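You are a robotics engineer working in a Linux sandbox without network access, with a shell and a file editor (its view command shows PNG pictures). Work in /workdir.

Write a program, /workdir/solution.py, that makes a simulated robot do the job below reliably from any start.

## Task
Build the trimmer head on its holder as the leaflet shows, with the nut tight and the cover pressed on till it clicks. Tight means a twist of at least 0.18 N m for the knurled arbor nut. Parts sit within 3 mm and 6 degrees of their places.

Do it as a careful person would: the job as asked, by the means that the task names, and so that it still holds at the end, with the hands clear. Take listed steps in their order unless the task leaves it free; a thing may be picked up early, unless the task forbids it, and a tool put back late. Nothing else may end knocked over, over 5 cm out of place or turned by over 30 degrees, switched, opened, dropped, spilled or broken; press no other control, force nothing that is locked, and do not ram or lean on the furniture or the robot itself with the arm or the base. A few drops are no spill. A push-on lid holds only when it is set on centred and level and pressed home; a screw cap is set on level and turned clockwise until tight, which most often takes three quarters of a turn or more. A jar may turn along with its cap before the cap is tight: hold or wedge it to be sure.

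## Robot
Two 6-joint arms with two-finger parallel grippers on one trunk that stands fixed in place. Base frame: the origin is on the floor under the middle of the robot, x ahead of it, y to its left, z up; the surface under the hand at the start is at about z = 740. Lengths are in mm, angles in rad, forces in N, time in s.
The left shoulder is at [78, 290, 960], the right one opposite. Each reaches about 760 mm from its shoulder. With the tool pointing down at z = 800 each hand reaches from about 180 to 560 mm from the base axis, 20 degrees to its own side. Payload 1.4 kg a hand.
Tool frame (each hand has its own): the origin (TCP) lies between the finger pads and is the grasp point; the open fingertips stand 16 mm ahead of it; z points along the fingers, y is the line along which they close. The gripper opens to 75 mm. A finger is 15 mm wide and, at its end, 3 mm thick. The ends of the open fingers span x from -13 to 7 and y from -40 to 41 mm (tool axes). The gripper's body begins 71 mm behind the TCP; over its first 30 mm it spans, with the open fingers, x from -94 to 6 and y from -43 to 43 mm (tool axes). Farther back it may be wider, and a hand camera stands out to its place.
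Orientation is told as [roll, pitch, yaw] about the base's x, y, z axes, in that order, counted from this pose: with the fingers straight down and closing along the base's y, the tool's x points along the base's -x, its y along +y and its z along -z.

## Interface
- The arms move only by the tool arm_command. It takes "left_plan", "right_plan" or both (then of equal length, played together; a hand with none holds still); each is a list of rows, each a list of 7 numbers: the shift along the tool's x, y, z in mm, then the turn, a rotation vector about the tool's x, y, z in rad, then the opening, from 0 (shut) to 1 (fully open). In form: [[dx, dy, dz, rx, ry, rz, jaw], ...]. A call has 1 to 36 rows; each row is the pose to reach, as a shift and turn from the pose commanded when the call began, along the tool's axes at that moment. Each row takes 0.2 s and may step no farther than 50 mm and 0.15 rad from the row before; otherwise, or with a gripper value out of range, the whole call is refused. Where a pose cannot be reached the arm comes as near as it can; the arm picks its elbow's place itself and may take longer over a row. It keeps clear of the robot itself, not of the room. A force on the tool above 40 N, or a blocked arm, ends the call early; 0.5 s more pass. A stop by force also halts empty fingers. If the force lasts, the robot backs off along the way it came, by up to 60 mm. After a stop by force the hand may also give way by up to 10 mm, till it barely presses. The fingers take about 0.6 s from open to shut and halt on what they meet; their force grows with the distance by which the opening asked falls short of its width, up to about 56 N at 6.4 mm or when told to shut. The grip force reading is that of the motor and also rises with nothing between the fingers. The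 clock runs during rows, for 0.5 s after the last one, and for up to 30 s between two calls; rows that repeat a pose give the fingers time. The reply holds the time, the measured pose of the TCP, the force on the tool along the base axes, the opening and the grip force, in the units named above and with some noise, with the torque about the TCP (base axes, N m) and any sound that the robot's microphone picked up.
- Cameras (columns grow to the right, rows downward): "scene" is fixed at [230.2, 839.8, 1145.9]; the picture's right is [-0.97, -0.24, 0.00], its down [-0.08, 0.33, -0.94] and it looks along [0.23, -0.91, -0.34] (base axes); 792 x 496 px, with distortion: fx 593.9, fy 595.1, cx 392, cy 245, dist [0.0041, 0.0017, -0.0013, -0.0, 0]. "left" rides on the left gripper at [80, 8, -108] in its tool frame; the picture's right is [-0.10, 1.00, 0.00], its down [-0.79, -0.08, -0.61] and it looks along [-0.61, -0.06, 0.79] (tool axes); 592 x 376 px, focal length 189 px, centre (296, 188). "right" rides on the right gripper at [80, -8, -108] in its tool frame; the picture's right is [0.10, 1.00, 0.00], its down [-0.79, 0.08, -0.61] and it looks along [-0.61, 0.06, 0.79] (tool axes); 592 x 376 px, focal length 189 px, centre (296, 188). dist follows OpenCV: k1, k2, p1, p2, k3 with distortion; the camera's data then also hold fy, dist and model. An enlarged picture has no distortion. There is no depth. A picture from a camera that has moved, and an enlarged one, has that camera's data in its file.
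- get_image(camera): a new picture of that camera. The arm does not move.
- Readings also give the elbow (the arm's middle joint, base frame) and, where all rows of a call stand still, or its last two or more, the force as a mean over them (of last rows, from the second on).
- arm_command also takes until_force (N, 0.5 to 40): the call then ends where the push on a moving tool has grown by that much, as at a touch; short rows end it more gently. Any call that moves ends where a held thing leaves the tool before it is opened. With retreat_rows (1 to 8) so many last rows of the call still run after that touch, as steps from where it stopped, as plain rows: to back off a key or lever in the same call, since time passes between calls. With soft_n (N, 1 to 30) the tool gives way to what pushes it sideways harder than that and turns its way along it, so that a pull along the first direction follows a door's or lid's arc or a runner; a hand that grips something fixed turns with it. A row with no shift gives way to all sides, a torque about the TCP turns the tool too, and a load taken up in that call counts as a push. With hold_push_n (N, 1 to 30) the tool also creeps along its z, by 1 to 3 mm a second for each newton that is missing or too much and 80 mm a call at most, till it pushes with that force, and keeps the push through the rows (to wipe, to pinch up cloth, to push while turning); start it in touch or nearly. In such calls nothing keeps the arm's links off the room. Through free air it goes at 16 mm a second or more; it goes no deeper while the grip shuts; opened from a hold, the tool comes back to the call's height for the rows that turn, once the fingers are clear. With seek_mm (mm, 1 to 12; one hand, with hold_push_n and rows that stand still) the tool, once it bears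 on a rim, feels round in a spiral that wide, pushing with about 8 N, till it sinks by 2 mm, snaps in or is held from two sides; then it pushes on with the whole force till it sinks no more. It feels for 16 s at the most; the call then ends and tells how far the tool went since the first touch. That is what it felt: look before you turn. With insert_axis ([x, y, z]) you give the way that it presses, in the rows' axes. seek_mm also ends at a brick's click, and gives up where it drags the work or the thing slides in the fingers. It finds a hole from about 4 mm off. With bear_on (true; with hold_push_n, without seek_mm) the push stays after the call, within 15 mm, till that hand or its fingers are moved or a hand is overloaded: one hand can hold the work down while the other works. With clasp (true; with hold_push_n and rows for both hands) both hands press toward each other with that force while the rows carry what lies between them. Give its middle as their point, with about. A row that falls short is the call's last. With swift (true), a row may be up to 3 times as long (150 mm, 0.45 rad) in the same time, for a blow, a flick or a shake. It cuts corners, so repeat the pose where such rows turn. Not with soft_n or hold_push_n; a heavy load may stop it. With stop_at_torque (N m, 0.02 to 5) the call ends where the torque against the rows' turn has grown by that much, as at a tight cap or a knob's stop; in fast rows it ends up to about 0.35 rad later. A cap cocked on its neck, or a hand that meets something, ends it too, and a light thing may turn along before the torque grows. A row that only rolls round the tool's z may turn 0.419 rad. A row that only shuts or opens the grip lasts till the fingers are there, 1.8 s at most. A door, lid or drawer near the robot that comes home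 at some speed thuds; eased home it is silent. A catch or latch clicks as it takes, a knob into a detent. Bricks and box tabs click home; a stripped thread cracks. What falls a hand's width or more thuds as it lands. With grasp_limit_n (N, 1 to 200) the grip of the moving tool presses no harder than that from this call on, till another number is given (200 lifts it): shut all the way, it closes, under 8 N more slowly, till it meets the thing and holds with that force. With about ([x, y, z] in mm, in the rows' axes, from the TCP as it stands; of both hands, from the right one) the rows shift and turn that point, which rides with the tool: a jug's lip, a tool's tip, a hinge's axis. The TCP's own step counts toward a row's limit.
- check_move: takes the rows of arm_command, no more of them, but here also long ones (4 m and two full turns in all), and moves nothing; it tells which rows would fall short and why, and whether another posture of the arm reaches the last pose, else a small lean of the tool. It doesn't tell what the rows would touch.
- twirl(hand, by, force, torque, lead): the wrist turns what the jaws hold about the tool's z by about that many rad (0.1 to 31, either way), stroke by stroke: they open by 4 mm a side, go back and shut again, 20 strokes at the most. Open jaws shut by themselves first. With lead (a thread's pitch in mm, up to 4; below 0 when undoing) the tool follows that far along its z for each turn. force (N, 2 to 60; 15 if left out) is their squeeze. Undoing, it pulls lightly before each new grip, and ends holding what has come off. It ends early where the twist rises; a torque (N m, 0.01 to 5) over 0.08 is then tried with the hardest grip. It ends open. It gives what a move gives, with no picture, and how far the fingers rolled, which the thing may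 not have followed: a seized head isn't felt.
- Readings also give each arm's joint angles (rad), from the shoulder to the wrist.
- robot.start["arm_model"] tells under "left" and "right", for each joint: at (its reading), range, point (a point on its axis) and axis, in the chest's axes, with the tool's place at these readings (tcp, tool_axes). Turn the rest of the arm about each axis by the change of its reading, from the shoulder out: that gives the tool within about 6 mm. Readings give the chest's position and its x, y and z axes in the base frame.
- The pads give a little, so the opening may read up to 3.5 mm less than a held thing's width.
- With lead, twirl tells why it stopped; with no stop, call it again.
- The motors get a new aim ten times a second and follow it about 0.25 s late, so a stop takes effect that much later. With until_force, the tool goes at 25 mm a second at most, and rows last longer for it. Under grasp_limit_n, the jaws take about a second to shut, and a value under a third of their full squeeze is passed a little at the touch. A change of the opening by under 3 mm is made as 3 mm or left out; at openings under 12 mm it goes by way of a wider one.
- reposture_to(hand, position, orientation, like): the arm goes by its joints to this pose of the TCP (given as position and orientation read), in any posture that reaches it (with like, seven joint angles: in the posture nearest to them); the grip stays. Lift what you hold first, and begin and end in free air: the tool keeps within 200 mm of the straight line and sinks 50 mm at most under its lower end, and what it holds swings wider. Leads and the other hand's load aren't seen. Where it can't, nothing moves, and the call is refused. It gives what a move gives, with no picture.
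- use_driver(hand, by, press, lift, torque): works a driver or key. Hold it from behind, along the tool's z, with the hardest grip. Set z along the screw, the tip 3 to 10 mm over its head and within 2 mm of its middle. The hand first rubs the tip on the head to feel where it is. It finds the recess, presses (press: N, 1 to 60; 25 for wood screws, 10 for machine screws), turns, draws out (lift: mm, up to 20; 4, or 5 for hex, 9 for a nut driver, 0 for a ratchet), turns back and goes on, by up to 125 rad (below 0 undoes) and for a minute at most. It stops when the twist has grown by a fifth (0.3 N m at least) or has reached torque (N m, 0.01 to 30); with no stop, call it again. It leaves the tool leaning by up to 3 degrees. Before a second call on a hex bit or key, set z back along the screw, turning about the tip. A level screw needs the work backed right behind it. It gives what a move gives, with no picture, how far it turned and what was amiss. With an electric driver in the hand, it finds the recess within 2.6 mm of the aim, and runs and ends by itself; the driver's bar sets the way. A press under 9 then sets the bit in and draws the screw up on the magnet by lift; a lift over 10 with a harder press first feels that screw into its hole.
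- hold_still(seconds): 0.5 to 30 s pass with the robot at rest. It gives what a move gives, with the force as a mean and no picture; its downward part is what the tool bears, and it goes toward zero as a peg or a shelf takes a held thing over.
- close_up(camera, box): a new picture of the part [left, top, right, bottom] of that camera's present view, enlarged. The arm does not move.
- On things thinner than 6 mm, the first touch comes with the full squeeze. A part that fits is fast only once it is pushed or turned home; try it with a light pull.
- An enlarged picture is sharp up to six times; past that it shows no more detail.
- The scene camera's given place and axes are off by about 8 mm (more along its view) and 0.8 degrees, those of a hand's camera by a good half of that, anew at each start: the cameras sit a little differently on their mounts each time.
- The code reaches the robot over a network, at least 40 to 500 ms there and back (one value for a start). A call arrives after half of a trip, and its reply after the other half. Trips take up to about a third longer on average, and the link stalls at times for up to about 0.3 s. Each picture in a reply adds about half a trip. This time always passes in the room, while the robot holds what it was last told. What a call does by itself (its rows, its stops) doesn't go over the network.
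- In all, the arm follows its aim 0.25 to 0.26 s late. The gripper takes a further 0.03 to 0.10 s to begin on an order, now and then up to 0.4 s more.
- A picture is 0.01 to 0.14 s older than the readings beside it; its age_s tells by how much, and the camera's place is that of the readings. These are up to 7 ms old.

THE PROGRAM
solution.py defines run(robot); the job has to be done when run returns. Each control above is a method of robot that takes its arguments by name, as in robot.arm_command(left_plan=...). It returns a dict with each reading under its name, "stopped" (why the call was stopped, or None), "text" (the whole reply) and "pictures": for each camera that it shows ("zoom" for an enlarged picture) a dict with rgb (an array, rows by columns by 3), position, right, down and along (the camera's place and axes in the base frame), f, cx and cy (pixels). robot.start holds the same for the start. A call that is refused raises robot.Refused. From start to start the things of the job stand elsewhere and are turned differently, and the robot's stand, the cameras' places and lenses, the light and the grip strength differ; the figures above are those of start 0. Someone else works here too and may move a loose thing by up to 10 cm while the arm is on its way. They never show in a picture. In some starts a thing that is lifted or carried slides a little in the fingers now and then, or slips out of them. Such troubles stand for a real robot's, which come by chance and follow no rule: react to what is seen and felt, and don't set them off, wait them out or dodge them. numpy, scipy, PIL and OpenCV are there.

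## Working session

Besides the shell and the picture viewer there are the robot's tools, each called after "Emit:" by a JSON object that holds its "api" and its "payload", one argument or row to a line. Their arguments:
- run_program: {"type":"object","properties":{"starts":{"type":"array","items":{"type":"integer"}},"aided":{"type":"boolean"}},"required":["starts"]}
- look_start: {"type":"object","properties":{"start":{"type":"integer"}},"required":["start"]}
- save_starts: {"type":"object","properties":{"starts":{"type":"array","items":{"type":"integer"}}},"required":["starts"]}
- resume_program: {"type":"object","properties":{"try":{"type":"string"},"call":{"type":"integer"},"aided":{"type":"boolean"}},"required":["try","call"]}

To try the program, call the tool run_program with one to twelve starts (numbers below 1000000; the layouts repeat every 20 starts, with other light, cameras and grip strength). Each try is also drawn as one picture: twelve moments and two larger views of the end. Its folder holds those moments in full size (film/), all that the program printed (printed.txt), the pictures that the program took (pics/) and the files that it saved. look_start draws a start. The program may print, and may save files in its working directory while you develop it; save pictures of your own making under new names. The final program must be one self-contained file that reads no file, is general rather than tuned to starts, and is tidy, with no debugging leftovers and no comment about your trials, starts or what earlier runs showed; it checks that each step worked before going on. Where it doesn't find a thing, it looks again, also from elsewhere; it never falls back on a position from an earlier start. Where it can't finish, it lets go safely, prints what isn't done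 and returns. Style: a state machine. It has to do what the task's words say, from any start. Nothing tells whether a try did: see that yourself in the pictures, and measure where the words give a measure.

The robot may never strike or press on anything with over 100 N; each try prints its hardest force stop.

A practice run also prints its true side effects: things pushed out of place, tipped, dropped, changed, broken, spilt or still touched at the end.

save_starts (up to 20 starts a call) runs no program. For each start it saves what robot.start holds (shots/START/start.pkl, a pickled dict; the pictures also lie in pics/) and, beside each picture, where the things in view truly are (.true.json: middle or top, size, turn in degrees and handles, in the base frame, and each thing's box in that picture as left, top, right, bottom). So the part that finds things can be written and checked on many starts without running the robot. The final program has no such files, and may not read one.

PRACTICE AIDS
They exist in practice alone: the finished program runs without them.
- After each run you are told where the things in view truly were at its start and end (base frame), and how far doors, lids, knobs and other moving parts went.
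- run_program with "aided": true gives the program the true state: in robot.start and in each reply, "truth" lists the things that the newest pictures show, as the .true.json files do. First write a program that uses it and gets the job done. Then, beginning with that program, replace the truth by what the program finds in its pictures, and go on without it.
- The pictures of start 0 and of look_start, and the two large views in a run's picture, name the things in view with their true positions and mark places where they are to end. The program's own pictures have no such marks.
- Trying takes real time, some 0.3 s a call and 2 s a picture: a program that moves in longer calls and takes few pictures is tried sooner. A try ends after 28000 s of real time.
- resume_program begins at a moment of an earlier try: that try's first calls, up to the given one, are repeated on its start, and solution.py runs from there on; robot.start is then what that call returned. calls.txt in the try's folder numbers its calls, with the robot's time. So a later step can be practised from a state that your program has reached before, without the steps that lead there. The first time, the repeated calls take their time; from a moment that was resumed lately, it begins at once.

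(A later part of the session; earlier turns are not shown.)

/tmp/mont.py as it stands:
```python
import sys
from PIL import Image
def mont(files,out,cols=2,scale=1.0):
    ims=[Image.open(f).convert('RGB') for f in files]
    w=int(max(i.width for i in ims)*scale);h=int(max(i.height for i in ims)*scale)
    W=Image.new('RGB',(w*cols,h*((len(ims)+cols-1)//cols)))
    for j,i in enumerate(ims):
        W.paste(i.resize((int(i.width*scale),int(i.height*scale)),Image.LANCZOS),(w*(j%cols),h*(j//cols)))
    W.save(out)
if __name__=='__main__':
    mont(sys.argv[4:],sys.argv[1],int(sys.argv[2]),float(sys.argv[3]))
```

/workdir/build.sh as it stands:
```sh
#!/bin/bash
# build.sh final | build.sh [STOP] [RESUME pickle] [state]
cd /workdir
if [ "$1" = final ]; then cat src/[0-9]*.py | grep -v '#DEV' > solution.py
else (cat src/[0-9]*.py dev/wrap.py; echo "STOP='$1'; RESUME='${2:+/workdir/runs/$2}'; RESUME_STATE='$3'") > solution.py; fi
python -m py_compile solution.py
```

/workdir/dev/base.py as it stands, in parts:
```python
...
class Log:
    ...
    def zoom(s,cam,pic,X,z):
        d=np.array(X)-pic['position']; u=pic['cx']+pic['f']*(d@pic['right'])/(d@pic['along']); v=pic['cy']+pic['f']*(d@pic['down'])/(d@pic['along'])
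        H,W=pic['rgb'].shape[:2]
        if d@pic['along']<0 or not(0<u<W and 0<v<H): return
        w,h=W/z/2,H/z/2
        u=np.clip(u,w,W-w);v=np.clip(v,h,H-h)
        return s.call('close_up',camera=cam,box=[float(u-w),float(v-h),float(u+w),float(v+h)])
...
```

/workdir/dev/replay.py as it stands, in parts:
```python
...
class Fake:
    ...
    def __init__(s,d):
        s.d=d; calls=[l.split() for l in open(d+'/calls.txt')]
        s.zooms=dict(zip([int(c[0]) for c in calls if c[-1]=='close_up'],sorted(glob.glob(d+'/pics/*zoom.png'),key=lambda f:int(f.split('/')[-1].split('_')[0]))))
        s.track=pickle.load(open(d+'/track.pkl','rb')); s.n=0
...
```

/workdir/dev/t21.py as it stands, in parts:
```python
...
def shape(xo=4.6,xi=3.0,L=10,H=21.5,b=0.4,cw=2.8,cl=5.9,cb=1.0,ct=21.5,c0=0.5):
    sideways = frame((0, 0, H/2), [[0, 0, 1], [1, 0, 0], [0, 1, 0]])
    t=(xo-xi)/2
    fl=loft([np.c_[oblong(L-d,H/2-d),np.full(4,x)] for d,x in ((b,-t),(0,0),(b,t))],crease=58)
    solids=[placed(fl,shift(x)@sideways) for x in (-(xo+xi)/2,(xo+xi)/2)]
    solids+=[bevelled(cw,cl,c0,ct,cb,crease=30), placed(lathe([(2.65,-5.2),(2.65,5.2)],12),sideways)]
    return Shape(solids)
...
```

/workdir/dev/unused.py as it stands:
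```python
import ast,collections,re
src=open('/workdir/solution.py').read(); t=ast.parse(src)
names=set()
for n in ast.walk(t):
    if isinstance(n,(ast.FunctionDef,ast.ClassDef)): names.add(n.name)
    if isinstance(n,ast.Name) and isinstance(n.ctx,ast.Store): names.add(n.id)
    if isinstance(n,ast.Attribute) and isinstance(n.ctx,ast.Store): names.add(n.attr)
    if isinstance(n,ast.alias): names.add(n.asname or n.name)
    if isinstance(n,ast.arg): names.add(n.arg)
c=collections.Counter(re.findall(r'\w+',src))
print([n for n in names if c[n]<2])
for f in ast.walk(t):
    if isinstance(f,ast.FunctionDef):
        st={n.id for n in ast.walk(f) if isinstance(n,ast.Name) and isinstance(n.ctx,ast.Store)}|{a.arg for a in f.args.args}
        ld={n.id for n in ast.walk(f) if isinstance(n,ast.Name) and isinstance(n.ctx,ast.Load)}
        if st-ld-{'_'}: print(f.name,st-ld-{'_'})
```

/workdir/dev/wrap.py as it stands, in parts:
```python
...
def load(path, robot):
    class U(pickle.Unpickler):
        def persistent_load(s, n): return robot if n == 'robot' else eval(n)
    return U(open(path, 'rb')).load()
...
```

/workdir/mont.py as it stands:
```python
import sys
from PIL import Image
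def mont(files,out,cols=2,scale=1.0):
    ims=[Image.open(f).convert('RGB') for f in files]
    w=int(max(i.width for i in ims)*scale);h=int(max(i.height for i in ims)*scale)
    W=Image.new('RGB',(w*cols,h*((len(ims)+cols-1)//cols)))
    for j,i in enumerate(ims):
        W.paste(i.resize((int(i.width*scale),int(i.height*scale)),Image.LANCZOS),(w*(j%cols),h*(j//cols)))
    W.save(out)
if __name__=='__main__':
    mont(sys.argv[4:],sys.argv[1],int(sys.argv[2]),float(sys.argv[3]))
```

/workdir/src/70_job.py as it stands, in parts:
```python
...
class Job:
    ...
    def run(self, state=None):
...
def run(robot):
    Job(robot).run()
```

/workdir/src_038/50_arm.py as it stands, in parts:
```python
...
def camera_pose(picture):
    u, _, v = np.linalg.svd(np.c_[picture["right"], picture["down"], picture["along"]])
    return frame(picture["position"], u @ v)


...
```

```bash
cd /workdir && ./build.sh final && python dev/unused.py; awk 'length>120' solution.py | wc -l; grep -n "DEV\|traceback\|open(" solution.py; python -m pyflakes solution.py 2>&1 | head; sed -n 1,205p solution.py
```

```text
[]
is_warm {'green'}
0
python3.13: No module named pyflakes
"""Builds the trimmer head on its holder: guard cup, housing, nut, two eyelets, spring, spool and cover.

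The outlines of the parts are fitted to the pictures of the scene's and the hands' cameras. One Kalman filter keeps
the places of the parts along with the errors of the cameras and of the arms' joints, so that a held part is steered
against the holder as both are seen. The job itself is the state machine in class Job.
"""

import re
from contextlib import contextmanager
from dataclasses import dataclass, replace
from itertools import product

import cv2
import numpy as np
from scipy.spatial.transform import Rotation

# ---------------------------------------------------------------- geometry (mm, rad)

BENCH_Z = 740.0
SHOULDER = np.array([60.0, 300.0, 960.0])
UP = np.array([0.0, 0.0, 1.0])
DOWN = np.diag([-1.0, 1.0, -1.0])
DEG = np.pi / 180
SIDE = {"left": 1, "right": -1}


def rot(vector):
    return cv2.Rodrigues(np.asarray(vector, float))[0]


def rotvec(matrix):
    return Rotation.from_matrix(matrix).as_rotvec()


def frame(place=(0, 0, 0), axes=None):
    T = np.eye(4)
    T[:3, 3] = place
    if axes is not None:
        T[:3, :3] = axes
    return T


def shift(x=0.0, y=0.0, z=0.0):
    return frame((x, y, z))


def turn(x=0.0, y=0.0, z=0.0):
    return frame(axes=rot((x, y, z)))


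def inv(T):
    return frame(-T[:3, :3].T @ T[:3, 3], T[:3, :3].T)


def apply(T, points):
    return np.asarray(points, float) @ T[:3, :3].T + T[:3, 3]


def as_vector(T):
    return np.r_[T[:3, 3], rotvec(T[:3, :3])]


def as_frame(vector):
    return frame(vector[:3], rot(vector[3:]))


def blend(A, B, part):
    """The pose that lies the given part of the way from A to B."""
    return A @ as_frame(as_vector(inv(A) @ B) * part)


def heading(T):
    return np.arctan2(T[1, 0] - T[0, 1], T[0, 0] + T[1, 1])


def tilt(T):
    return np.arccos(np.clip(T[2, 2], -1, 1))


def wrap(angle, period=2 * np.pi):
    return (angle + period / 2) % period - period / 2


def upright(place, yaw=0.0):
    return frame(place, rot((0, 0, yaw)))


def bench_spots(around=None, reach=0.0):
    """Places on the bench, 60 mm apart, that a hand can get to; only those near a given place, if any."""
    grid = np.stack(np.meshgrid(np.arange(270, 760, 60), np.arange(-450, 451, 60), [BENCH_Z]), -1).reshape(-1, 3)
    keep = np.hypot(grid[:, 0] - SHOULDER[0], np.abs(grid[:, 1]) - SHOULDER[1]) < 740
    if around is not None:
        keep &= np.linalg.norm((grid - around)[:, :2], axis=1) < reach + 43
    return grid[keep]


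# ---------------------------------------------------------------- shapes


def loft(rings, closed=False, crease=35):
    """A solid through rings of points that run counter-clockwise; capped unless closed on itself."""
    count, n = len(rings), len(rings[0])
    faces = []
    for k in range(count if closed else count - 1):
        a, b = k * n, (k + 1) % count * n
        for i in range(n):
            j = (i + 1) % n
            faces += [(a + i, a + j, b + j), (a + i, b + j, b + i)]
    if not closed:
        top = (count - 1) * n
        for i in range(1, n - 1):
            faces += [(0, i + 1, i), (top, top + i, top + i + 1)]
    return np.concatenate(rings).astype(float), np.array(faces), crease


def lathe(profile, sides=32, closed=False, crease=35):
    angles = np.arange(sides) * 2 * np.pi / sides
    rings = [np.c_[r * np.cos(angles), r * np.sin(angles), np.full(sides, z)] for r, z in profile]
    return loft(rings, closed, crease)


def prism(outline, low, high, crease=35):
    return loft([np.c_[outline, np.full(len(outline), z)] for z in (low, high)], crease=crease)


def oblong(x, y, cut=0.0):
    if not cut:
        return np.array([(x, y), (-x, y), (-x, -y), (x, -y)], float)
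    half = np.array([(x, y - cut), (x - cut, y), (cut - x, y), (-x, y - cut)], float)
    return np.r_[half, -half]


def bevelled(x, y, low, high, cut, crease=35):
    levels = ((cut, low), (0, low + cut), (0, high - cut), (cut, high))
    rings = [np.c_[oblong(x - d, y - d, cut - 0.6 * d), np.full(8, z)] for d, z in levels]
    return loft(rings, crease=crease)


def placed(solid, T):
    return apply(T, solid[0]), solid[1], solid[2]


class Shape:
    """A triangle mesh that tells which of its edges show from a viewpoint.

    Solids with a crease of None only hide things and give no edges of their own."""

    def __init__(self, solids):
        vertices, faces, creases, count = [], [], [], 0
        for points, triangles, crease in solids:
            vertices.append(points)
            faces.append(triangles + count)
            creases += [crease] * len(triangles)
            count += len(points)
        self.vertices, self.faces = np.concatenate(vertices), np.concatenate(faces)
        corners = self.vertices[self.faces]
        normals = np.cross(corners[:, 1] - corners[:, 0], corners[:, 2] - corners[:, 0])
        self.normals = normals / (np.linalg.norm(normals, axis=1, keepdims=True) + 1e-12)
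        self.anchors = corners[:, 0]
        owner = {(f[i], f[(i + 1) % 3]): k for k, f in enumerate(self.faces.tolist()) for i in range(3)}
        edges = np.array([(a, b, k, owner[b, a]) for (a, b), k in owner.items()
                          if a < b and (b, a) in owner and creases[k] is not None], int).reshape(-1, 4)
        bend = np.sum(self.normals[edges[:, 2]] * self.normals[edges[:, 3]], axis=1)
        self.edges = edges[bend < 0.9999]
        self.sharp = bend[bend < 0.9999] < np.cos(np.array([creases[k] for k in self.edges[:, 2]]) * DEG)
        self.middle = (self.vertices.min(0) + self.vertices.max(0)) / 2
        self.radius = np.linalg.norm(self.vertices - self.middle, axis=1).max()

    def facing(self, eye):
        return np.sum(self.normals * (eye - self.anchors), axis=1) > 0

    def contour(self, eye, spacing):
        """Points on the creases and the silhouette seen from eye, and the edges' directions there."""
        front = self.facing(eye)
        one, other = front[self.edges[:, 2]], front[self.edges[:, 3]]
        edges = self.edges[(one != other) | (self.sharp & one)]
        starts = self.vertices[edges[:, 0]]
        spans = self.vertices[edges[:, 1]] - starts
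        lengths = np.linalg.norm(spans, axis=1) + 1e-9
        ends = np.cumsum(lengths)
        marks = np.arange(spacing / 2, lengths.sum(), spacing)
        k = np.searchsorted(ends, marks)
        parts = (1 - (ends[k] - marks) / lengths[k])[:, None]
        return starts[k] + spans[k] * parts, spans[k] / lengths[k, None]

    def hides(self, eye, points, slack=0.5):
        """Which of the points lie behind this shape as seen from eye (all in the shape's frame)."""
        hidden = np.zeros(len(points), bool)
        rays = points - eye
        reach = np.linalg.norm(rays, axis=1)
        rays = rays / reach[:, None]
        near = np.flatnonzero(np.linalg.norm(np.cross(rays, self.middle - eye), axis=1) < self.radius)
        if not len(near):
            return hidden
        front = self.facing(eye)
        a, b, c = np.moveaxis(self.vertices[self.faces[front]] - eye, 1, 0)
        inside = np.ones((len(near), len(a)), bool)
        for p, q in ((a, b), (b, c), (c, a)):
            inside &= rays[near] @ np.cross(p, q).T <= 1e-9
        i, k = np.nonzero(inside)
        normals = self.normals[front][k]
        depth = np.sum(normals * a[k], axis=1) / (np.sum(normals * rays[near[i]], axis=1) - 1e-12)
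        hidden[near[i[(depth > 0) & (depth < reach[near[i]] - slack)]]] = True
        return hidden
```

Emit:
{"api": "run_program", "payload": {
  "starts": [1000,2002,3004,4005,5007,6012,7013,8017,9001,10010,11015,12018]
}}

```text
start 1000: the program ran to its end; ended at 1064 s after 512 calls; force stops 0; side effects: none; picture: runs/039_start1000/film.png
truly, at the start (base frame, mm): guard cup middle [448.0, 108.0, 746.0], turned -91.0 degrees; spool housing middle [482.0, 333.0, 759.0], turned -50.0 degrees; line eyelet middle [545.0, 173.0, 751.0], turned -68.0 degrees; line eyelet middle [665.0, 86.0, 751.0], turned -74.0 degrees; spool spring middle [521.0, -133.0, 752.0], turned -92.0 degrees; wound spool middle [449.0, -283.0, 771.0], turned -116.0 degrees; knurled arbor nut middle [415.0, -178.0, 751.0], turned -53.0 degrees; spool cover middle [615.0, -283.0, 750.0], turned -111.0 degrees
truly, at the end (base frame, mm): guard cup middle [550.0, 0.0, 784.0], turned -94.0 degrees; spool housing middle [550.0, 0.0, 810.0], turned -90.0 degrees; line eyelet middle [545.0, 173.0, 751.0], turned -68.0 degrees; line eyelet middle [665.0, 86.0, 751.0], turned -74.0 degrees; spool spring middle [521.0, -133.0, 752.0], turned -92.0 degrees; wound spool middle [449.0, -283.0, 771.0], turned -116.0 degrees; knurled arbor nut middle [400.0, -149.0, 753.0], turned -30.0 degrees; spool cover middle [615.0, -283.0, 750.0], turned -111.0 degrees
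setback: stopped in row 5 (left hand): the held thing left the tool; the commanded pose is now the measured one
setback: the arbor nut is nowhere to be seen
setback: the arbor nut is nowhere to be seen
setback: the arbor nut is nowhere to be seen
setback: the arbor nut is nowhere to be seen
setback: the arbor nut is nowhere to be seen
setback: the arbor nut is nowhere to be seen
setback: the arbor nut is nowhere to be seen
setback: the arbor nut is nowhere to be seen
not done: arbor nut, line eyelet, line eyelet, spool spring, wound spool, spool cover

start 2002: the program ran to its end; ended at 1216 s after 593 calls; force stops 0; side effects: none; picture: runs/039_start2002/film.png
truly, at the start (base frame, mm): guard cup middle [407.0, 183.0, 746.0], turned -107.0 degrees; spool housing middle [432.0, 313.0, 759.0], turned -100.0 degrees; line eyelet middle [575.0, 210.0, 751.0], turned -106.0 degrees; line eyelet middle [551.0, 107.0, 751.0], turned -101.0 degrees; spool spring middle [527.0, -137.0, 752.0], turned -84.0 degrees; wound spool middle [405.0, -234.0, 771.0], turned -83.0 degrees; knurled arbor nut middle [378.0, -30.0, 751.0], turned -106.0 degrees; spool cover middle [556.0, -314.0, 750.0], turned -99.0 degrees
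truly, at the end (base frame, mm): guard cup middle [550.0, 0.0, 784.0], turned -138.0 degrees; spool housing middle [550.0, 0.0, 810.0], turned -90.0 degrees; line eyelet middle [549.0, 45.0, 818.0], turned -90.0 degrees; line eyelet middle [550.0, -46.0, 818.0], turned -90.0 degrees; spool spring middle [549.0, 0.0, 823.0], turned -49.0 degrees; wound spool middle [549.0, 0.0, 831.0], turned -59.0 degrees; knurled arbor nut middle [550.0, 0.0, 806.0], turned -103.0 degrees; spool cover middle [550.0, 0.0, 833.0], turned -85.0 degrees
setback: the line eyelet is not where it was seen
setback: the spool cover is gone from under the hand
the trimmer head is built

start 3004: the program ran to its end; ended at 1700 s after 737 calls; force stops 0; side effects: none; picture: runs/039_start3004/film.png
truly, at the start (base frame, mm): guard cup middle [350.0, 112.0, 746.0], turned -96.0 degrees; spool housing middle [471.0, 319.0, 759.0], turned -75.0 degrees; line eyelet middle [591.0, 117.0, 751.0], turned -93.0 degrees; line eyelet middle [491.0, 94.0, 751.0], turned -112.0 degrees; spool spring middle [464.0, -71.0, 752.0], turned -58.0 degrees; wound spool middle [408.0, -275.0, 771.0], turned -109.0 degrees; knurled arbor nut middle [495.0, -195.0, 751.0], turned -126.0 degrees; spool cover middle [615.0, -232.0, 750.0], turned -93.0 degrees
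truly, at the end (base frame, mm): guard cup middle [550.0, 0.0, 784.0], turned -113.0 degrees; spool housing middle [550.0, 0.0, 810.0], turned -88.0 degrees; line eyelet middle [551.0, -45.0, 818.0], turned -88.0 degrees; line eyelet middle [549.0, 45.0, 818.0], turned -88.0 degrees; spool spring middle [549.0, 0.0, 823.0], turned -45.0 degrees; wound spool middle [550.0, 0.0, 831.0], turned -85.0 degrees; knurled arbor nut middle [550.0, 0.0, 806.0], turned -70.0 degrees; spool cover middle [550.0, 0.0, 833.0], turned -72.0 degrees
setback: stopped in row 3 (right hand): the held thing left the tool; the commanded pose is now the measured one
setback: the spool spring does not go in
the trimmer head is built

start 4005: the program ran to its end; ended at 1255 s after 539 calls; force stops 0; side effects: none; picture: runs/039_start4005/film.png
truly, at the start (base frame, mm): guard cup middle [374.0, 24.0, 746.0], turned -107.0 degrees; spool housing middle [599.0, 334.0, 759.0], turned -103.0 degrees; line eyelet middle [616.0, 210.0, 751.0], turned -93.0 degrees; line eyelet middle [456.0, 130.0, 751.0], turned -91.0 degrees; spool spring middle [514.0, -123.0, 752.0], turned -92.0 degrees; wound spool middle [411.0, -238.0, 771.0], turned -81.0 degrees; knurled arbor nut middle [468.0, -107.0, 751.0], turned -55.0 degrees; spool cover middle [565.0, -266.0, 750.0], turned -90.0 degrees
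truly, at the end (base frame, mm): guard cup middle [550.0, 0.0, 784.0], turned -106.0 degrees; spool housing middle [550.0, 0.0, 810.0], turned -88.0 degrees; line eyelet middle [552.0, -46.0, 818.0], turned -88.0 degrees; line eyelet middle [548.0, 45.0, 818.0], turned -88.0 degrees; spool spring middle [550.0, 0.0, 823.0], turned -58.0 degrees; wound spool middle [550.0, 0.0, 831.0], turned -51.0 degrees; knurled arbor nut middle [550.0, 0.0, 806.0], turned -28.0 degrees; spool cover middle [550.0, 0.0, 833.0], turned -68.0 degrees
the trimmer head is built

start 5007: the program ran to its end; ended at 1102 s after 529 calls; force stops 0; side effects: none; picture: runs/039_start5007/film.png
truly, at the start (base frame, mm): guard cup middle [473.0, 126.0, 746.0], turned -117.0 degrees; spool housing middle [584.0, 273.0, 759.0], turned -100.0 degrees; line eyelet middle [512.0, 194.0, 751.0], turned -65.0 degrees; line eyelet middle [596.0, 139.0, 751.0], turned -58.0 degrees; spool spring middle [495.0, -137.0, 752.0], turned -113.0 degrees; wound spool middle [428.0, -227.0, 771.0], turned -93.0 degrees; knurled arbor nut middle [413.0, -108.0, 751.0], turned -122.0 degrees; spool cover middle [601.0, -324.0, 750.0], turned -76.0 degrees
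truly, at the end (base frame, mm): guard cup middle [550.0, 1.0, 784.0], turned -137.0 degrees; spool housing middle [550.0, 0.0, 810.0], turned -88.0 degrees; line eyelet middle [552.0, -45.0, 818.0], turned -88.0 degrees; line eyelet middle [548.0, 45.0, 818.0], turned -88.0 degrees; spool spring middle [550.0, 0.0, 823.0], turned -54.0 degrees; wound spool middle [550.0, 0.0, 831.0], turned -67.0 degrees; knurled arbor nut middle [550.0, 0.0, 806.0], turned -101.0 degrees; spool cover middle [550.0, 0.0, 833.0], turned -43.0 degrees
setback: stopped in row 5 (left hand): the held thing left the tool; the commanded pose is now the measured one
the trimmer head is built

start 6012: the program ran to its end; ended at 1437 s after 752 calls; force stops 0; side effects: none; picture: runs/039_start6012/film.png
truly, at the start (base frame, mm): guard cup middle [423.0, 150.0, 746.0], turned -117.0 degrees; spool housing middle [472.0, 309.0, 759.0], turned -85.0 degrees; line eyelet middle [493.0, 161.0, 751.0], turned -75.0 degrees; line eyelet middle [570.0, 178.0, 751.0], turned -58.0 degrees; spool spring middle [607.0, -111.0, 752.0], turned -66.0 degrees; wound spool middle [438.0, -234.0, 771.0], turned -115.0 degrees; knurled arbor nut middle [459.0, -115.0, 751.0], turned -76.0 degrees; spool cover middle [688.0, -281.0, 750.0], turned -126.0 degrees
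truly, at the end (base frame, mm): guard cup middle [550.0, 0.0, 784.0], turned -155.0 degrees; spool housing middle [550.0, 0.0, 810.0], turned -88.0 degrees; line eyelet middle [548.0, 45.0, 818.0], turned -88.0 degrees; line eyelet middle [552.0, -45.0, 818.0], turned -88.0 degrees; spool spring middle [550.0, -1.0, 823.0], turned -83.0 degrees; wound spool middle [438.0, -234.0, 771.0], turned -115.0 degrees; knurled arbor nut middle [550.0, 0.0, 806.0], turned -93.0 degrees; spool cover middle [688.0, -281.0, 750.0], turned -126.0 degrees
setback: the wound spool is nowhere to be seen
setback: the wound spool is nowhere to be seen
setback: the wound spool is nowhere to be seen
setback: the wound spool is nowhere to be seen
setback: the wound spool is nowhere to be seen
setback: the wound spool is nowhere to be seen
setback: the wound spool is nowhere to be seen
setback: the wound spool is nowhere to be seen
setback: the wound spool is nowhere to be seen
not done: wound spool, spool cover

start 7013: the program ran to its end; ended at 1172 s after 500 calls; force stops 0; side effects: none; picture: runs/039_start7013/film.png
truly, at the start (base frame, mm): guard cup middle [471.0, 180.0, 746.0], turned -96.0 degrees; spool housing middle [428.0, 303.0, 759.0], turned -113.0 degrees; line eyelet middle [455.0, 48.0, 751.0], turned -100.0 degrees; line eyelet middle [612.0, 107.0, 751.0], turned -97.0 degrees; spool spring middle [542.0, -175.0, 752.0], turned -55.0 degrees; wound spool middle [468.0, -269.0, 771.0], turned -87.0 degrees; knurled arbor nut middle [459.0, -51.0, 751.0], turned -72.0 degrees; spool cover middle [608.0, -303.0, 750.0], turned -119.0 degrees
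truly, at the end (base frame, mm): guard cup middle [550.0, 0.0, 784.0], turned -178.0 degrees; spool housing middle [550.0, 0.0, 810.0], turned -88.0 degrees; line eyelet middle [549.0, 44.0, 818.0], turned -88.0 degrees; line eyelet middle [551.0, -45.0, 818.0], turned -88.0 degrees; spool spring middle [550.0, -1.0, 823.0], turned 4.0 degrees; wound spool middle [550.0, 0.0, 831.0], turned -51.0 degrees; knurled arbor nut middle [550.0, 0.0, 806.0], turned -65.0 degrees; spool cover middle [550.0, 0.0, 833.0], turned -89.0 degrees
the trimmer head is built

start 8017: the program ran to its end; ended at 1289 s after 588 calls; force stops 0; side effects: none; picture: runs/039_start8017/film.png
truly, at the start (base frame, mm): guard cup middle [458.0, 147.0, 746.0], turned -72.0 degrees; spool housing middle [503.0, 304.0, 759.0], turned -50.0 degrees; line eyelet middle [431.0, 85.0, 751.0], turned -41.0 degrees; line eyelet middle [574.0, 122.0, 751.0], turned -79.0 degrees; spool spring middle [569.0, -116.0, 752.0], turned -99.0 degrees; wound spool middle [439.0, -229.0, 771.0], turned -125.0 degrees; knurled arbor nut middle [459.0, -124.0, 751.0], turned -101.0 degrees; spool cover middle [591.0, -338.0, 750.0], turned -107.0 degrees
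truly, at the end (base frame, mm): guard cup middle [549.0, 0.0, 784.0], turned -105.0 degrees; spool housing middle [550.0, 0.0, 810.0], turned -88.0 degrees; line eyelet middle [549.0, 45.0, 818.0], turned -88.0 degrees; line eyelet middle [551.0, -45.0, 818.0], turned -88.0 degrees; wound spool middle [549.0, 0.0, 831.0], turned -102.0 degrees; knurled arbor nut middle [550.0, 0.0, 806.0], turned -73.0 degrees; spool cover middle [550.0, 0.0, 833.0], turned -75.0 degrees
the trimmer head is built

start 9001: the program ran to its end; ended at 1148 s after 516 calls; force stops 0; side effects: none; picture: runs/039_start9001/film.png
truly, at the start (base frame, mm): guard cup middle [358.0, 84.0, 746.0], turned -53.0 degrees; spool housing middle [411.0, 304.0, 759.0], turned -51.0 degrees; line eyelet middle [471.0, 197.0, 751.0], turned -100.0 degrees; line eyelet middle [584.0, 145.0, 751.0], turned -64.0 degrees; spool spring middle [421.0, -19.0, 752.0], turned -71.0 degrees; wound spool middle [466.0, -265.0, 771.0], turned -100.0 degrees; knurled arbor nut middle [440.0, -165.0, 751.0], turned -115.0 degrees; spool cover middle [673.0, -280.0, 750.0], turned -126.0 degrees
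truly, at the end (base frame, mm): guard cup middle [550.0, 0.0, 784.0], turned -59.0 degrees; spool housing middle [550.0, 0.0, 810.0], turned -88.0 degrees; line eyelet middle [551.0, -45.0, 818.0], turned -88.0 degrees; spool spring middle [550.0, 0.0, 823.0], turned -48.0 degrees; wound spool middle [549.0, -1.0, 831.0], turned -77.0 degrees; knurled arbor nut middle [550.0, 0.0, 806.0], turned -91.0 degrees; spool cover middle [550.0, 0.0, 833.0], turned -96.0 degrees
the trimmer head is built

start 10010: the program ran to its end; ended at 1123 s after 523 calls; force stops 0; side effects: none; picture: runs/039_start10010/film.png
truly, at the start (base frame, mm): guard cup middle [343.0, 104.0, 746.0], turned -116.0 degrees; spool housing middle [380.0, 270.0, 759.0], turned -67.0 degrees; line eyelet middle [516.0, 155.0, 751.0], turned -61.0 degrees; line eyelet middle [463.0, 14.0, 751.0], turned -114.0 degrees; spool spring middle [527.0, -124.0, 752.0], turned -104.0 degrees; wound spool middle [446.0, -289.0, 771.0], turned -113.0 degrees; knurled arbor nut middle [444.0, -149.0, 751.0], turned -63.0 degrees; spool cover middle [584.0, -290.0, 750.0], turned -85.0 degrees
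truly, at the end (base frame, mm): guard cup middle [550.0, 0.0, 784.0], turned -153.0 degrees; spool housing middle [550.0, 0.0, 810.0], turned -88.0 degrees; line eyelet middle [548.0, 45.0, 818.0], turned -88.0 degrees; line eyelet middle [551.0, -46.0, 818.0], turned -88.0 degrees; spool spring middle [549.0, 0.0, 823.0], turned -78.0 degrees; wound spool middle [549.0, 0.0, 831.0], turned -83.0 degrees; knurled arbor nut middle [550.0, 0.0, 806.0], turned -39.0 degrees; spool cover middle [550.0, 0.0, 833.0], turned -54.0 degrees
the trimmer head is built

start 11015: the program ran to its end; ended at 1198 s after 598 calls; force stops 0; side effects: none; picture: runs/039_start11015/film.png
truly, at the start (base frame, mm): guard cup middle [471.0, 155.0, 746.0], turned -63.0 degrees; spool housing middle [528.0, 281.0, 759.0], turned -49.0 degrees; line eyelet middle [633.0, 74.0, 751.0], turned -76.0 degrees; line eyelet middle [457.0, 47.0, 751.0], turned -124.0 degrees; spool spring middle [403.0, -60.0, 752.0], turned -52.0 degrees; wound spool middle [404.0, -249.0, 771.0], turned -52.0 degrees; knurled arbor nut middle [475.0, -124.0, 751.0], turned -87.0 degrees; spool cover middle [559.0, -286.0, 750.0], turned -78.0 degrees
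truly, at the end (base frame, mm): guard cup middle [549.0, 0.0, 784.0], turned -76.0 degrees; spool housing middle [550.0, 0.0, 810.0], turned -88.0 degrees; line eyelet middle [548.0, 45.0, 818.0], turned -88.0 degrees; line eyelet middle [552.0, -46.0, 818.0], turned -88.0 degrees; spool spring middle [549.0, 0.0, 823.0], turned -49.0 degrees; wound spool middle [550.0, 0.0, 831.0], turned -26.0 degrees; knurled arbor nut middle [550.0, 0.0, 806.0], turned -77.0 degrees; spool cover middle [550.0, 0.0, 833.0], turned -45.0 degrees
the trimmer head is built

start 12018: the program ran to its end; ended at 1224 s after 556 calls; force stops 0; side effects: none; picture: runs/039_start12018/film.png
truly, at the start (base frame, mm): guard cup middle [469.0, 146.0, 746.0], turned -119.0 degrees; spool housing middle [565.0, 352.0, 759.0], turned -113.0 degrees; line eyelet middle [464.0, 58.0, 751.0], turned -105.0 degrees; line eyelet middle [541.0, 125.0, 751.0], turned -68.0 degrees; spool spring middle [512.0, -176.0, 752.0], turned -118.0 degrees; wound spool middle [450.0, -296.0, 771.0], turned -108.0 degrees; knurled arbor nut middle [408.0, -97.0, 751.0], turned -70.0 degrees; spool cover middle [624.0, -329.0, 750.0], turned -110.0 degrees
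truly, at the end (base frame, mm): guard cup middle [549.0, 0.0, 784.0], turned -105.0 degrees; spool housing middle [550.0, 0.0, 810.0], turned -88.0 degrees; line eyelet middle [548.0, 45.0, 818.0], turned -88.0 degrees; line eyelet middle [551.0, -46.0, 818.0], turned -88.0 degrees; spool spring middle [549.0, 0.0, 823.0], turned -79.0 degrees; wound spool middle [549.0, -1.0, 831.0], turned -76.0 degrees; knurled arbor nut middle [550.0, 0.0, 806.0], turned -68.0 degrees; spool cover middle [550.0, 0.0, 833.0], turned -77.0 degrees
setback: stopped in row 9 (right hand): the held thing left the tool; the commanded pose is now the measured one
the trimmer head is built
```

```bash
cd /workdir && cp -r src src_039; ls runs/039_start1000 runs/039_start1000/film; ls runs/039_start1000/pics | wc -l; ls runs/039_start6012/pics | wc -l; ls runs/039_start1000/pics | tail -4; sed -n 1,20p runs/039_start6012/calls.txt
```

```text
runs/039_start1000:
calls.txt
film
film.png
pics
printed.txt
solution.py

runs/039_start1000/film:
00_0s.png
01_51s.png
02_100s.png
03_147s.png
04_192s.png
05_245s.png
06_304s.png
07_387s.png
08_490s.png
09_690s.png
10_876s.png
11_1064s.png
632
790
553_zoom.json
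553_zoom.png
554_zoom.json
554_zoom.png
1 1.3 s reposture_to
2 2.5 s reposture_to
3 2.7 s close_up
4 3.0 s close_up
5 3.3 s close_up
6 3.6 s close_up
7 13.0 s close_up
8 17.6 s close_up
9 18.1 s close_up
10 39.4 s close_up
11 45.0 s close_up
12 47.9 s close_up
13 50.8 s close_up
14 57.8 s close_up
15 77.0 s close_up
16 94.3 s close_up
17 99.2 s arm_command
18 99.4 s close_up
19 99.8 s close_up
20 100.0 s close_up
```

View /workdir/runs/039_start1000/film.png

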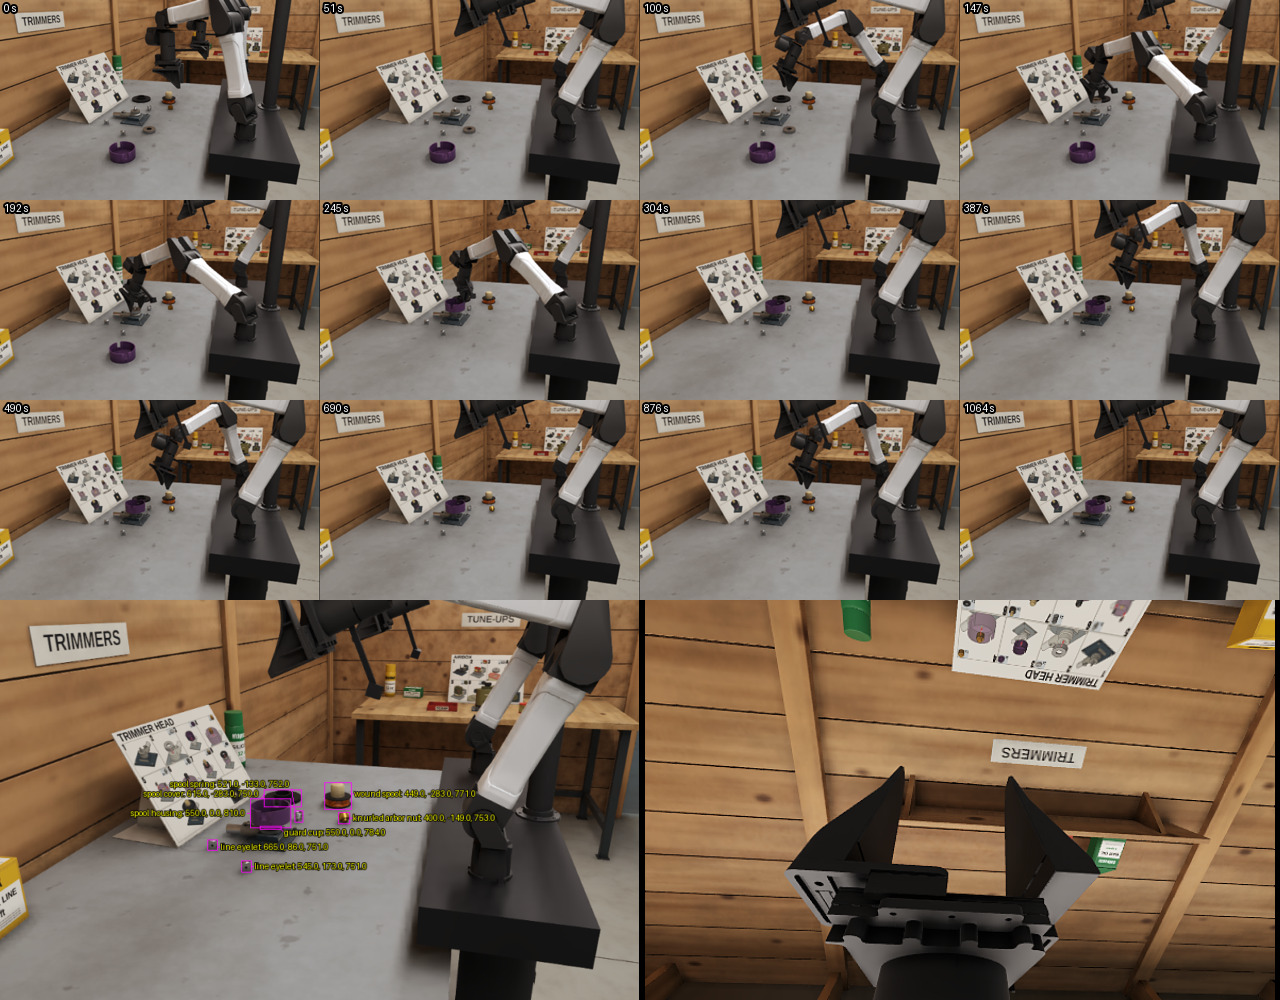

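```bash
cd /workdir && sed -n 95,135p runs/039_start1000/calls.txt | tr '\n' ';'; cat > dev/crop.py <<'E'
"""crop.py dir x y z radius first last step out : crops of a place from the pictures of a try"""
import sys,glob,json,cv2,numpy as np
d=sys.argv[1]; P=np.array(list(map(float,sys.argv[2:5]))); R=float(sys.argv[5]); a,b,st=map(int,sys.argv[6:9]); out=[]
for f in sorted(glob.glob(d+'/pics/*zoom.png'),key=lambda f:int(f.split('/')[-1].split('_')[0])):
    n=int(f.split('/')[-1].split('_')[0])
    if not a<=n<=b: continue
    c=json.load(open(f[:-3]+'json')); v=P-c['position']; z=v@c['along']
    if z<20: continue
    u,w=c['cx']+c['f']*(v@c['right'])/z,c['cy']+c['f']*(v@c['down'])/z; r=R*c['f']/z
    im=cv2.imread(f); H,W=im.shape[:2]
    if not(0<u<W and 0<w<H): continue
    M=np.array([[120/r,0,120-u*120/r],[0,120/r,120-w*120/r]]); t=cv2.warpAffine(im,M,(240,240),flags=cv2.INTER_CUBIC)
    if z<500: t=t[::-1,::-1].copy()
    cv2.putText(t,'%d'%n,(3,15),0,0.5,(0,255,0),1); out.append(t)
out=out[::st][:28]
while len(out)%7: out.append(out[0]*0)
cv2.imwrite(sys.argv[9],np.vstack([np.hstack(out[i:i+7]) for i in range(0,len(out),7)]))
E
python dev/crop.py runs/039_start1000 403 -155 753 45 95 200 1 /tmp/a.png; python dev/crop.py runs/039_start6012 438 -234 771 75 0 900 5 /tmp/b.png
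```

```text
95 228.4 s arm_command;96 229.9 s arm_command;97 230.0 s close_up;98 230.2 s close_up;99 232.1 s arm_command;100 233.8 s arm_command;101 237.6 s arm_command;102 241.5 s arm_command;103 245.4 s arm_command;104 249.3 s arm_command;105 249.6 s close_up;106 249.8 s close_up;107 254.1 s arm_command;108 254.2 s close_up;109 254.5 s close_up;110 257.3 s arm_command;111 258.5 s arm_command;112 258.6 s close_up;113 258.9 s close_up;114 260.8 s arm_command;115 262.4 s arm_command;116 262.6 s close_up;117 262.8 s close_up;118 265.1 s arm_command;119 267.3 s arm_command;120 269.4 s arm_command;121 269.6 s close_up;122 269.9 s close_up;123 270.2 s close_up;124 272.8 s arm_command;125 273.0 s close_up;126 273.2 s close_up;127 275.5 s arm_command;128 279.4 s arm_command;129 281.0 s arm_command;130 282.5 s arm_command;131 284.1 s arm_command;132 284.3 s close_up;133 284.5 s close_up;134 288.1 s arm_command;135 288.9 s reposture_to;
```

View /tmp/a.png

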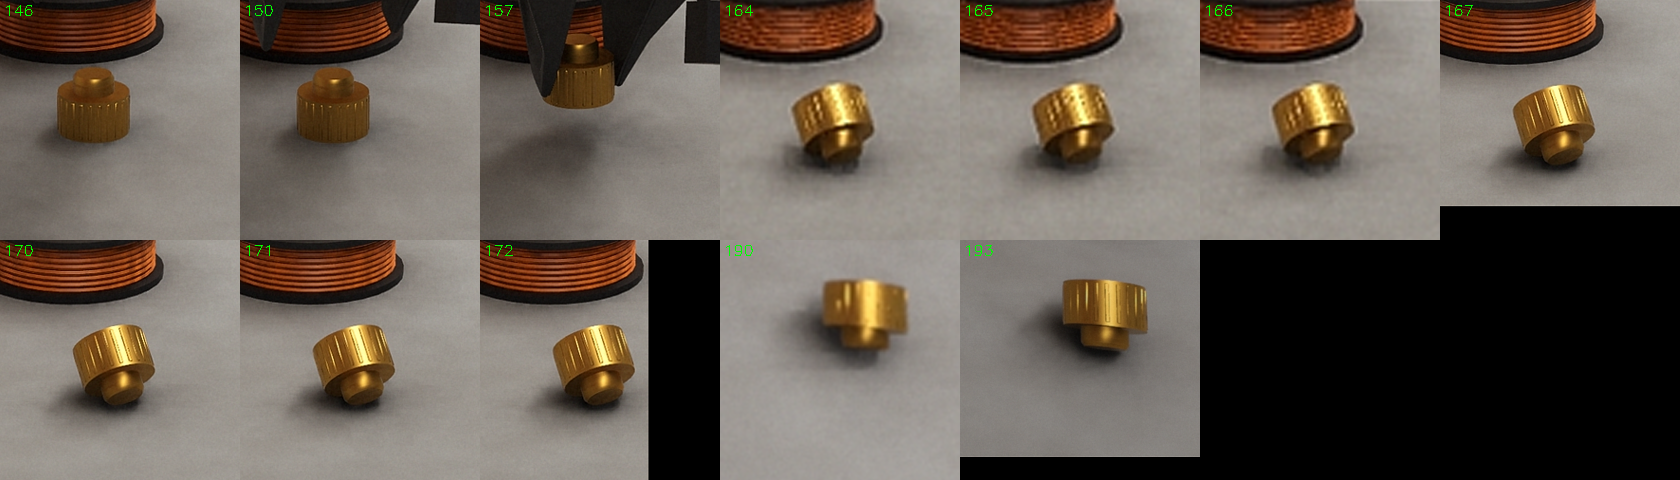

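View /tmp/b.png

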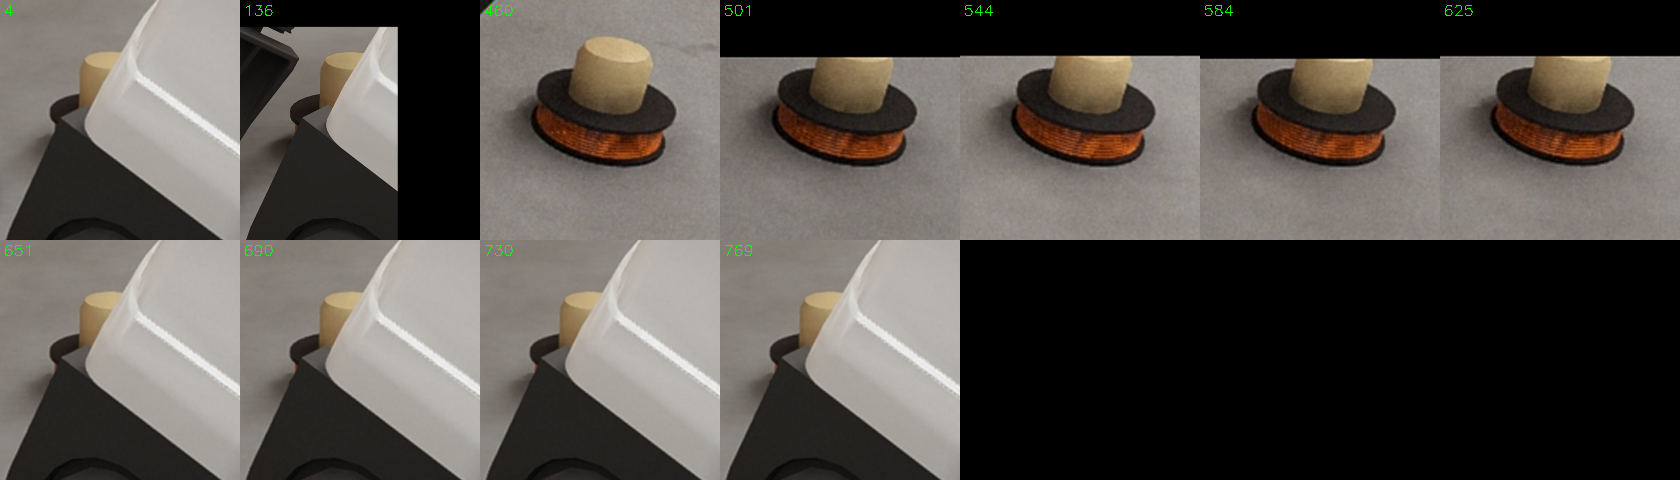

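```bash
cd /workdir && ./build.sh && echo ok
```

```text
ok
```

Emit:
{"api": "run_program", "payload": {
  "starts": [6012,1000,3004]
}}

```text
start 6012: the program ran to its end; ended at 1303 s after 609 calls; force stops 0; side effects: none; picture: runs/040_start6012/film.png
truly, at the start (base frame, mm): guard cup middle [423.0, 150.0, 746.0], turned -117.0 degrees; spool housing middle [472.0, 309.0, 759.0], turned -85.0 degrees; line eyelet middle [493.0, 161.0, 751.0], turned -75.0 degrees; line eyelet middle [570.0, 178.0, 751.0], turned -58.0 degrees; spool spring middle [607.0, -111.0, 752.0], turned -66.0 degrees; wound spool middle [438.0, -234.0, 771.0], turned -115.0 degrees; knurled arbor nut middle [459.0, -115.0, 751.0], turned -76.0 degrees; spool cover middle [688.0, -281.0, 750.0], turned -126.0 degrees
truly, at the end (base frame, mm): guard cup middle [549.0, 0.0, 784.0], turned -156.0 degrees; spool housing middle [550.0, 0.0, 810.0], turned -90.0 degrees; line eyelet middle [551.0, 45.0, 818.0], turned -91.0 degrees; spool spring middle [550.0, 0.0, 823.0], turned -84.0 degrees; wound spool middle [551.0, 0.0, 831.0], turned -93.0 degrees; knurled arbor nut middle [550.0, 0.0, 806.0], turned -93.0 degrees; spool cover middle [550.0, 0.0, 833.0], turned -97.0 degrees
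setback: the wound spool is nowhere to be seen
the trimmer head is built

start 1000: the program ran to its end; ended at 1208 s after 558 calls; force stops 0; side effects: none; picture: runs/040_start1000/film.png
truly, at the start (base frame, mm): guard cup middle [448.0, 108.0, 746.0], turned -91.0 degrees; spool housing middle [482.0, 333.0, 759.0], turned -50.0 degrees; line eyelet middle [545.0, 173.0, 751.0], turned -68.0 degrees; line eyelet middle [665.0, 86.0, 751.0], turned -74.0 degrees; spool spring middle [521.0, -133.0, 752.0], turned -92.0 degrees; wound spool middle [449.0, -283.0, 771.0], turned -116.0 degrees; knurled arbor nut middle [415.0, -178.0, 751.0], turned -53.0 degrees; spool cover middle [615.0, -283.0, 750.0], turned -111.0 degrees
truly, at the end (base frame, mm): guard cup middle [549.0, 0.0, 784.0], turned -92.0 degrees; spool housing middle [550.0, 0.0, 810.0], turned -88.0 degrees; line eyelet middle [548.0, 45.0, 818.0], turned -88.0 degrees; line eyelet middle [552.0, -45.0, 818.0], turned -88.0 degrees; spool spring middle [550.0, 0.0, 823.0], turned -64.0 degrees; wound spool middle [550.0, 0.0, 831.0], turned -85.0 degrees; knurled arbor nut middle [550.0, 0.0, 806.0], turned -24.0 degrees; spool cover middle [550.0, 0.0, 833.0], turned -77.0 degrees
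setback: the spool housing is not where it was seen
the trimmer head is built

start 3004: the program ran to its end; ended at 1153 s after 504 calls; force stops 0; side effects: none; picture: runs/040_start3004/film.png
truly, at the start (base frame, mm): guard cup middle [350.0, 112.0, 746.0], turned -96.0 degrees; spool housing middle [471.0, 319.0, 759.0], turned -75.0 degrees; line eyelet middle [591.0, 117.0, 751.0], turned -93.0 degrees; line eyelet middle [491.0, 94.0, 751.0], turned -112.0 degrees; spool spring middle [464.0, -71.0, 752.0], turned -58.0 degrees; wound spool middle [408.0, -275.0, 771.0], turned -109.0 degrees; knurled arbor nut middle [495.0, -195.0, 751.0], turned -126.0 degrees; spool cover middle [615.0, -232.0, 750.0], turned -93.0 degrees
truly, at the end (base frame, mm): guard cup middle [549.0, 0.0, 784.0], turned -113.0 degrees; spool housing middle [550.0, 0.0, 810.0], turned -92.0 degrees; line eyelet middle [548.0, -46.0, 818.0], turned -92.0 degrees; line eyelet middle [552.0, 45.0, 818.0], turned -93.0 degrees; spool spring middle [551.0, 0.0, 823.0], turned -71.0 degrees; wound spool middle [550.0, 0.0, 831.0], turned -84.0 degrees; knurled arbor nut middle [550.0, 0.0, 806.0], turned -70.0 degrees; spool cover middle [550.0, 0.0, 833.0], turned -73.0 degrees
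the trimmer head is built
```

```bash
cd /workdir && sed -n '/== find:spool/,/== approach:spool/p' runs/040_start6012/log.txt | cut -c1-210
```

```text
[436 1014s] == find:spool
[442 1028s] candidates wound spool scene []
[442 1028s] candidates spool cover scene [(0.38, [678.0, -272.0]), (0.09, [768.0, 152.0]), (0.08, [776.0, 116.0]), (0.08, [660.0, -249.0]), (0.08, [660.0, -240.0])]
[443 1028s]     guess spool cover yaw -1 support 0.52 evidence 114.8 tint 0.98 [ 678.53 -272.21  739.98]
[443 1028s]   v087 confirmed s:cove 100
[446 1040s] candidates wound spool left [(0.11, [634.0, -58.0])]
[447 1040s]     guess wound spool yaw -3 support 0.12 evidence 2.1 tint 0.10 [628.41 -60.15 740.  ]
[450 1044s] candidates wound spool left []
[453 1049s] candidates wound spool left []
[458 1054s] candidates wound spool left [(0.07, [420.0, -201.0]), (0.07, [636.0, -30.0]), (0.05, [429.0, -178.0]), (0.04, [420.0, -232.0])]
[459 1054s]     guess wound spool yaw 2 support 0.09 evidence 15.3 tint 0.20 [ 429.32 -209.43  739.94]
[460 1054s]     guess wound spool yaw -4 support 0.12 evidence 3.3 tint 0.08 [648.7  -38.23 740.  ]
[461 1054s]     guess wound spool yaw -10 support 0.04 evidence -3.6 tint 0.17 [ 433.91 -184.24  740.01]
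[467 1067s] candidates wound spool right []
[470 1071s] candidates wound spool right []
[473 1076s] candidates wound spool right []
[476 1081s] candidates wound spool right [(0.13, [648.0, 72.0])]
[477 1081s]     guess wound spool yaw 4 support 0.09 evidence 2.7 tint 0.09 [649.83  73.31 740.  ]
[477 1081s] 
[477 1081s] SETBACK the wound spool is nowhere to be seen
[477 1081s] == recover:spool
[478 1084s] == find:spool
[484 1089s] candidates wound spool scene []
[484 1089s] candidates spool cover scene [(0.37, [680.0, -273.0]), (0.1, [766.0, 152.0]), (0.09, [660.0, -249.0]), (0.08, [777.0, 116.0]), (0.07, [750.0, 196.0])]
[485 1089s]     guess spool cover yaw 8 support 0.53 evidence 118.7 tint 0.98 [ 679.15 -273.03  739.98]
[485 1089s]   v088 confirmed s:cove 100
[488 1101s] candidates wound spool left [(0.08, [632.0, -60.0])]
[489 1101s]     guess wound spool yaw -0 support 0.13 evidence 2.6 tint 0.09 [631.02 -58.27 740.01]
[492 1105s] candidates wound spool left []
[495 1110s] candidates wound spool left []
[500 1115s] candidates wound spool left [(0.07, [420.0, -200.0]), (0.05, [429.0, -180.0]), (0.05, [420.0, -232.0])]
[501 1115s]     guess wound spool yaw 9 support 0.10 evidence 22.1 tint 0.20 [ 425.29 -205.22  739.96]
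[502 1115s]     guess wound spool yaw 1 support 0.04 evidence -3.6 tint 0.17 [ 433.81 -186.36  739.99]
[503 1115s]     guess wound spool yaw 3 support 0.56 evidence 183.4 tint 0.22 [ 431.76 -238.58  739.97]
[503 1115s]   v089 confirmed l:spoo 100
[503 1115s] == approach:spool
```

```bash
cd /workdir && cat > dev/zs.py <<'E'
import sys,glob,subprocess
d=sys.argv[1]; calls=[l.split() for l in open(d+'/calls.txt')]
z=dict(zip([int(c[0]) for c in calls if c[-1]=='close_up'],sorted(glob.glob(d+'/pics/*zoom.png'),key=lambda f:int(f.split('/')[-1].split('_')[0]))))
fs=[f for k,f in z.items() if int(sys.argv[2])<=k<=int(sys.argv[3])]; print([k for k in z if int(sys.argv[2])<=k<=int(sys.argv[3])])
subprocess.run(['python','/workdir/mont.py','/tmp/m.png',sys.argv[4],sys.argv[5]]+fs)
E
python dev/zs.py runs/040_start6012 455 477 4 0.7
```

```text
[455, 456, 457, 458, 459, 460, 461, 465, 466, 467, 469, 470, 472, 473, 475, 476, 477]
```

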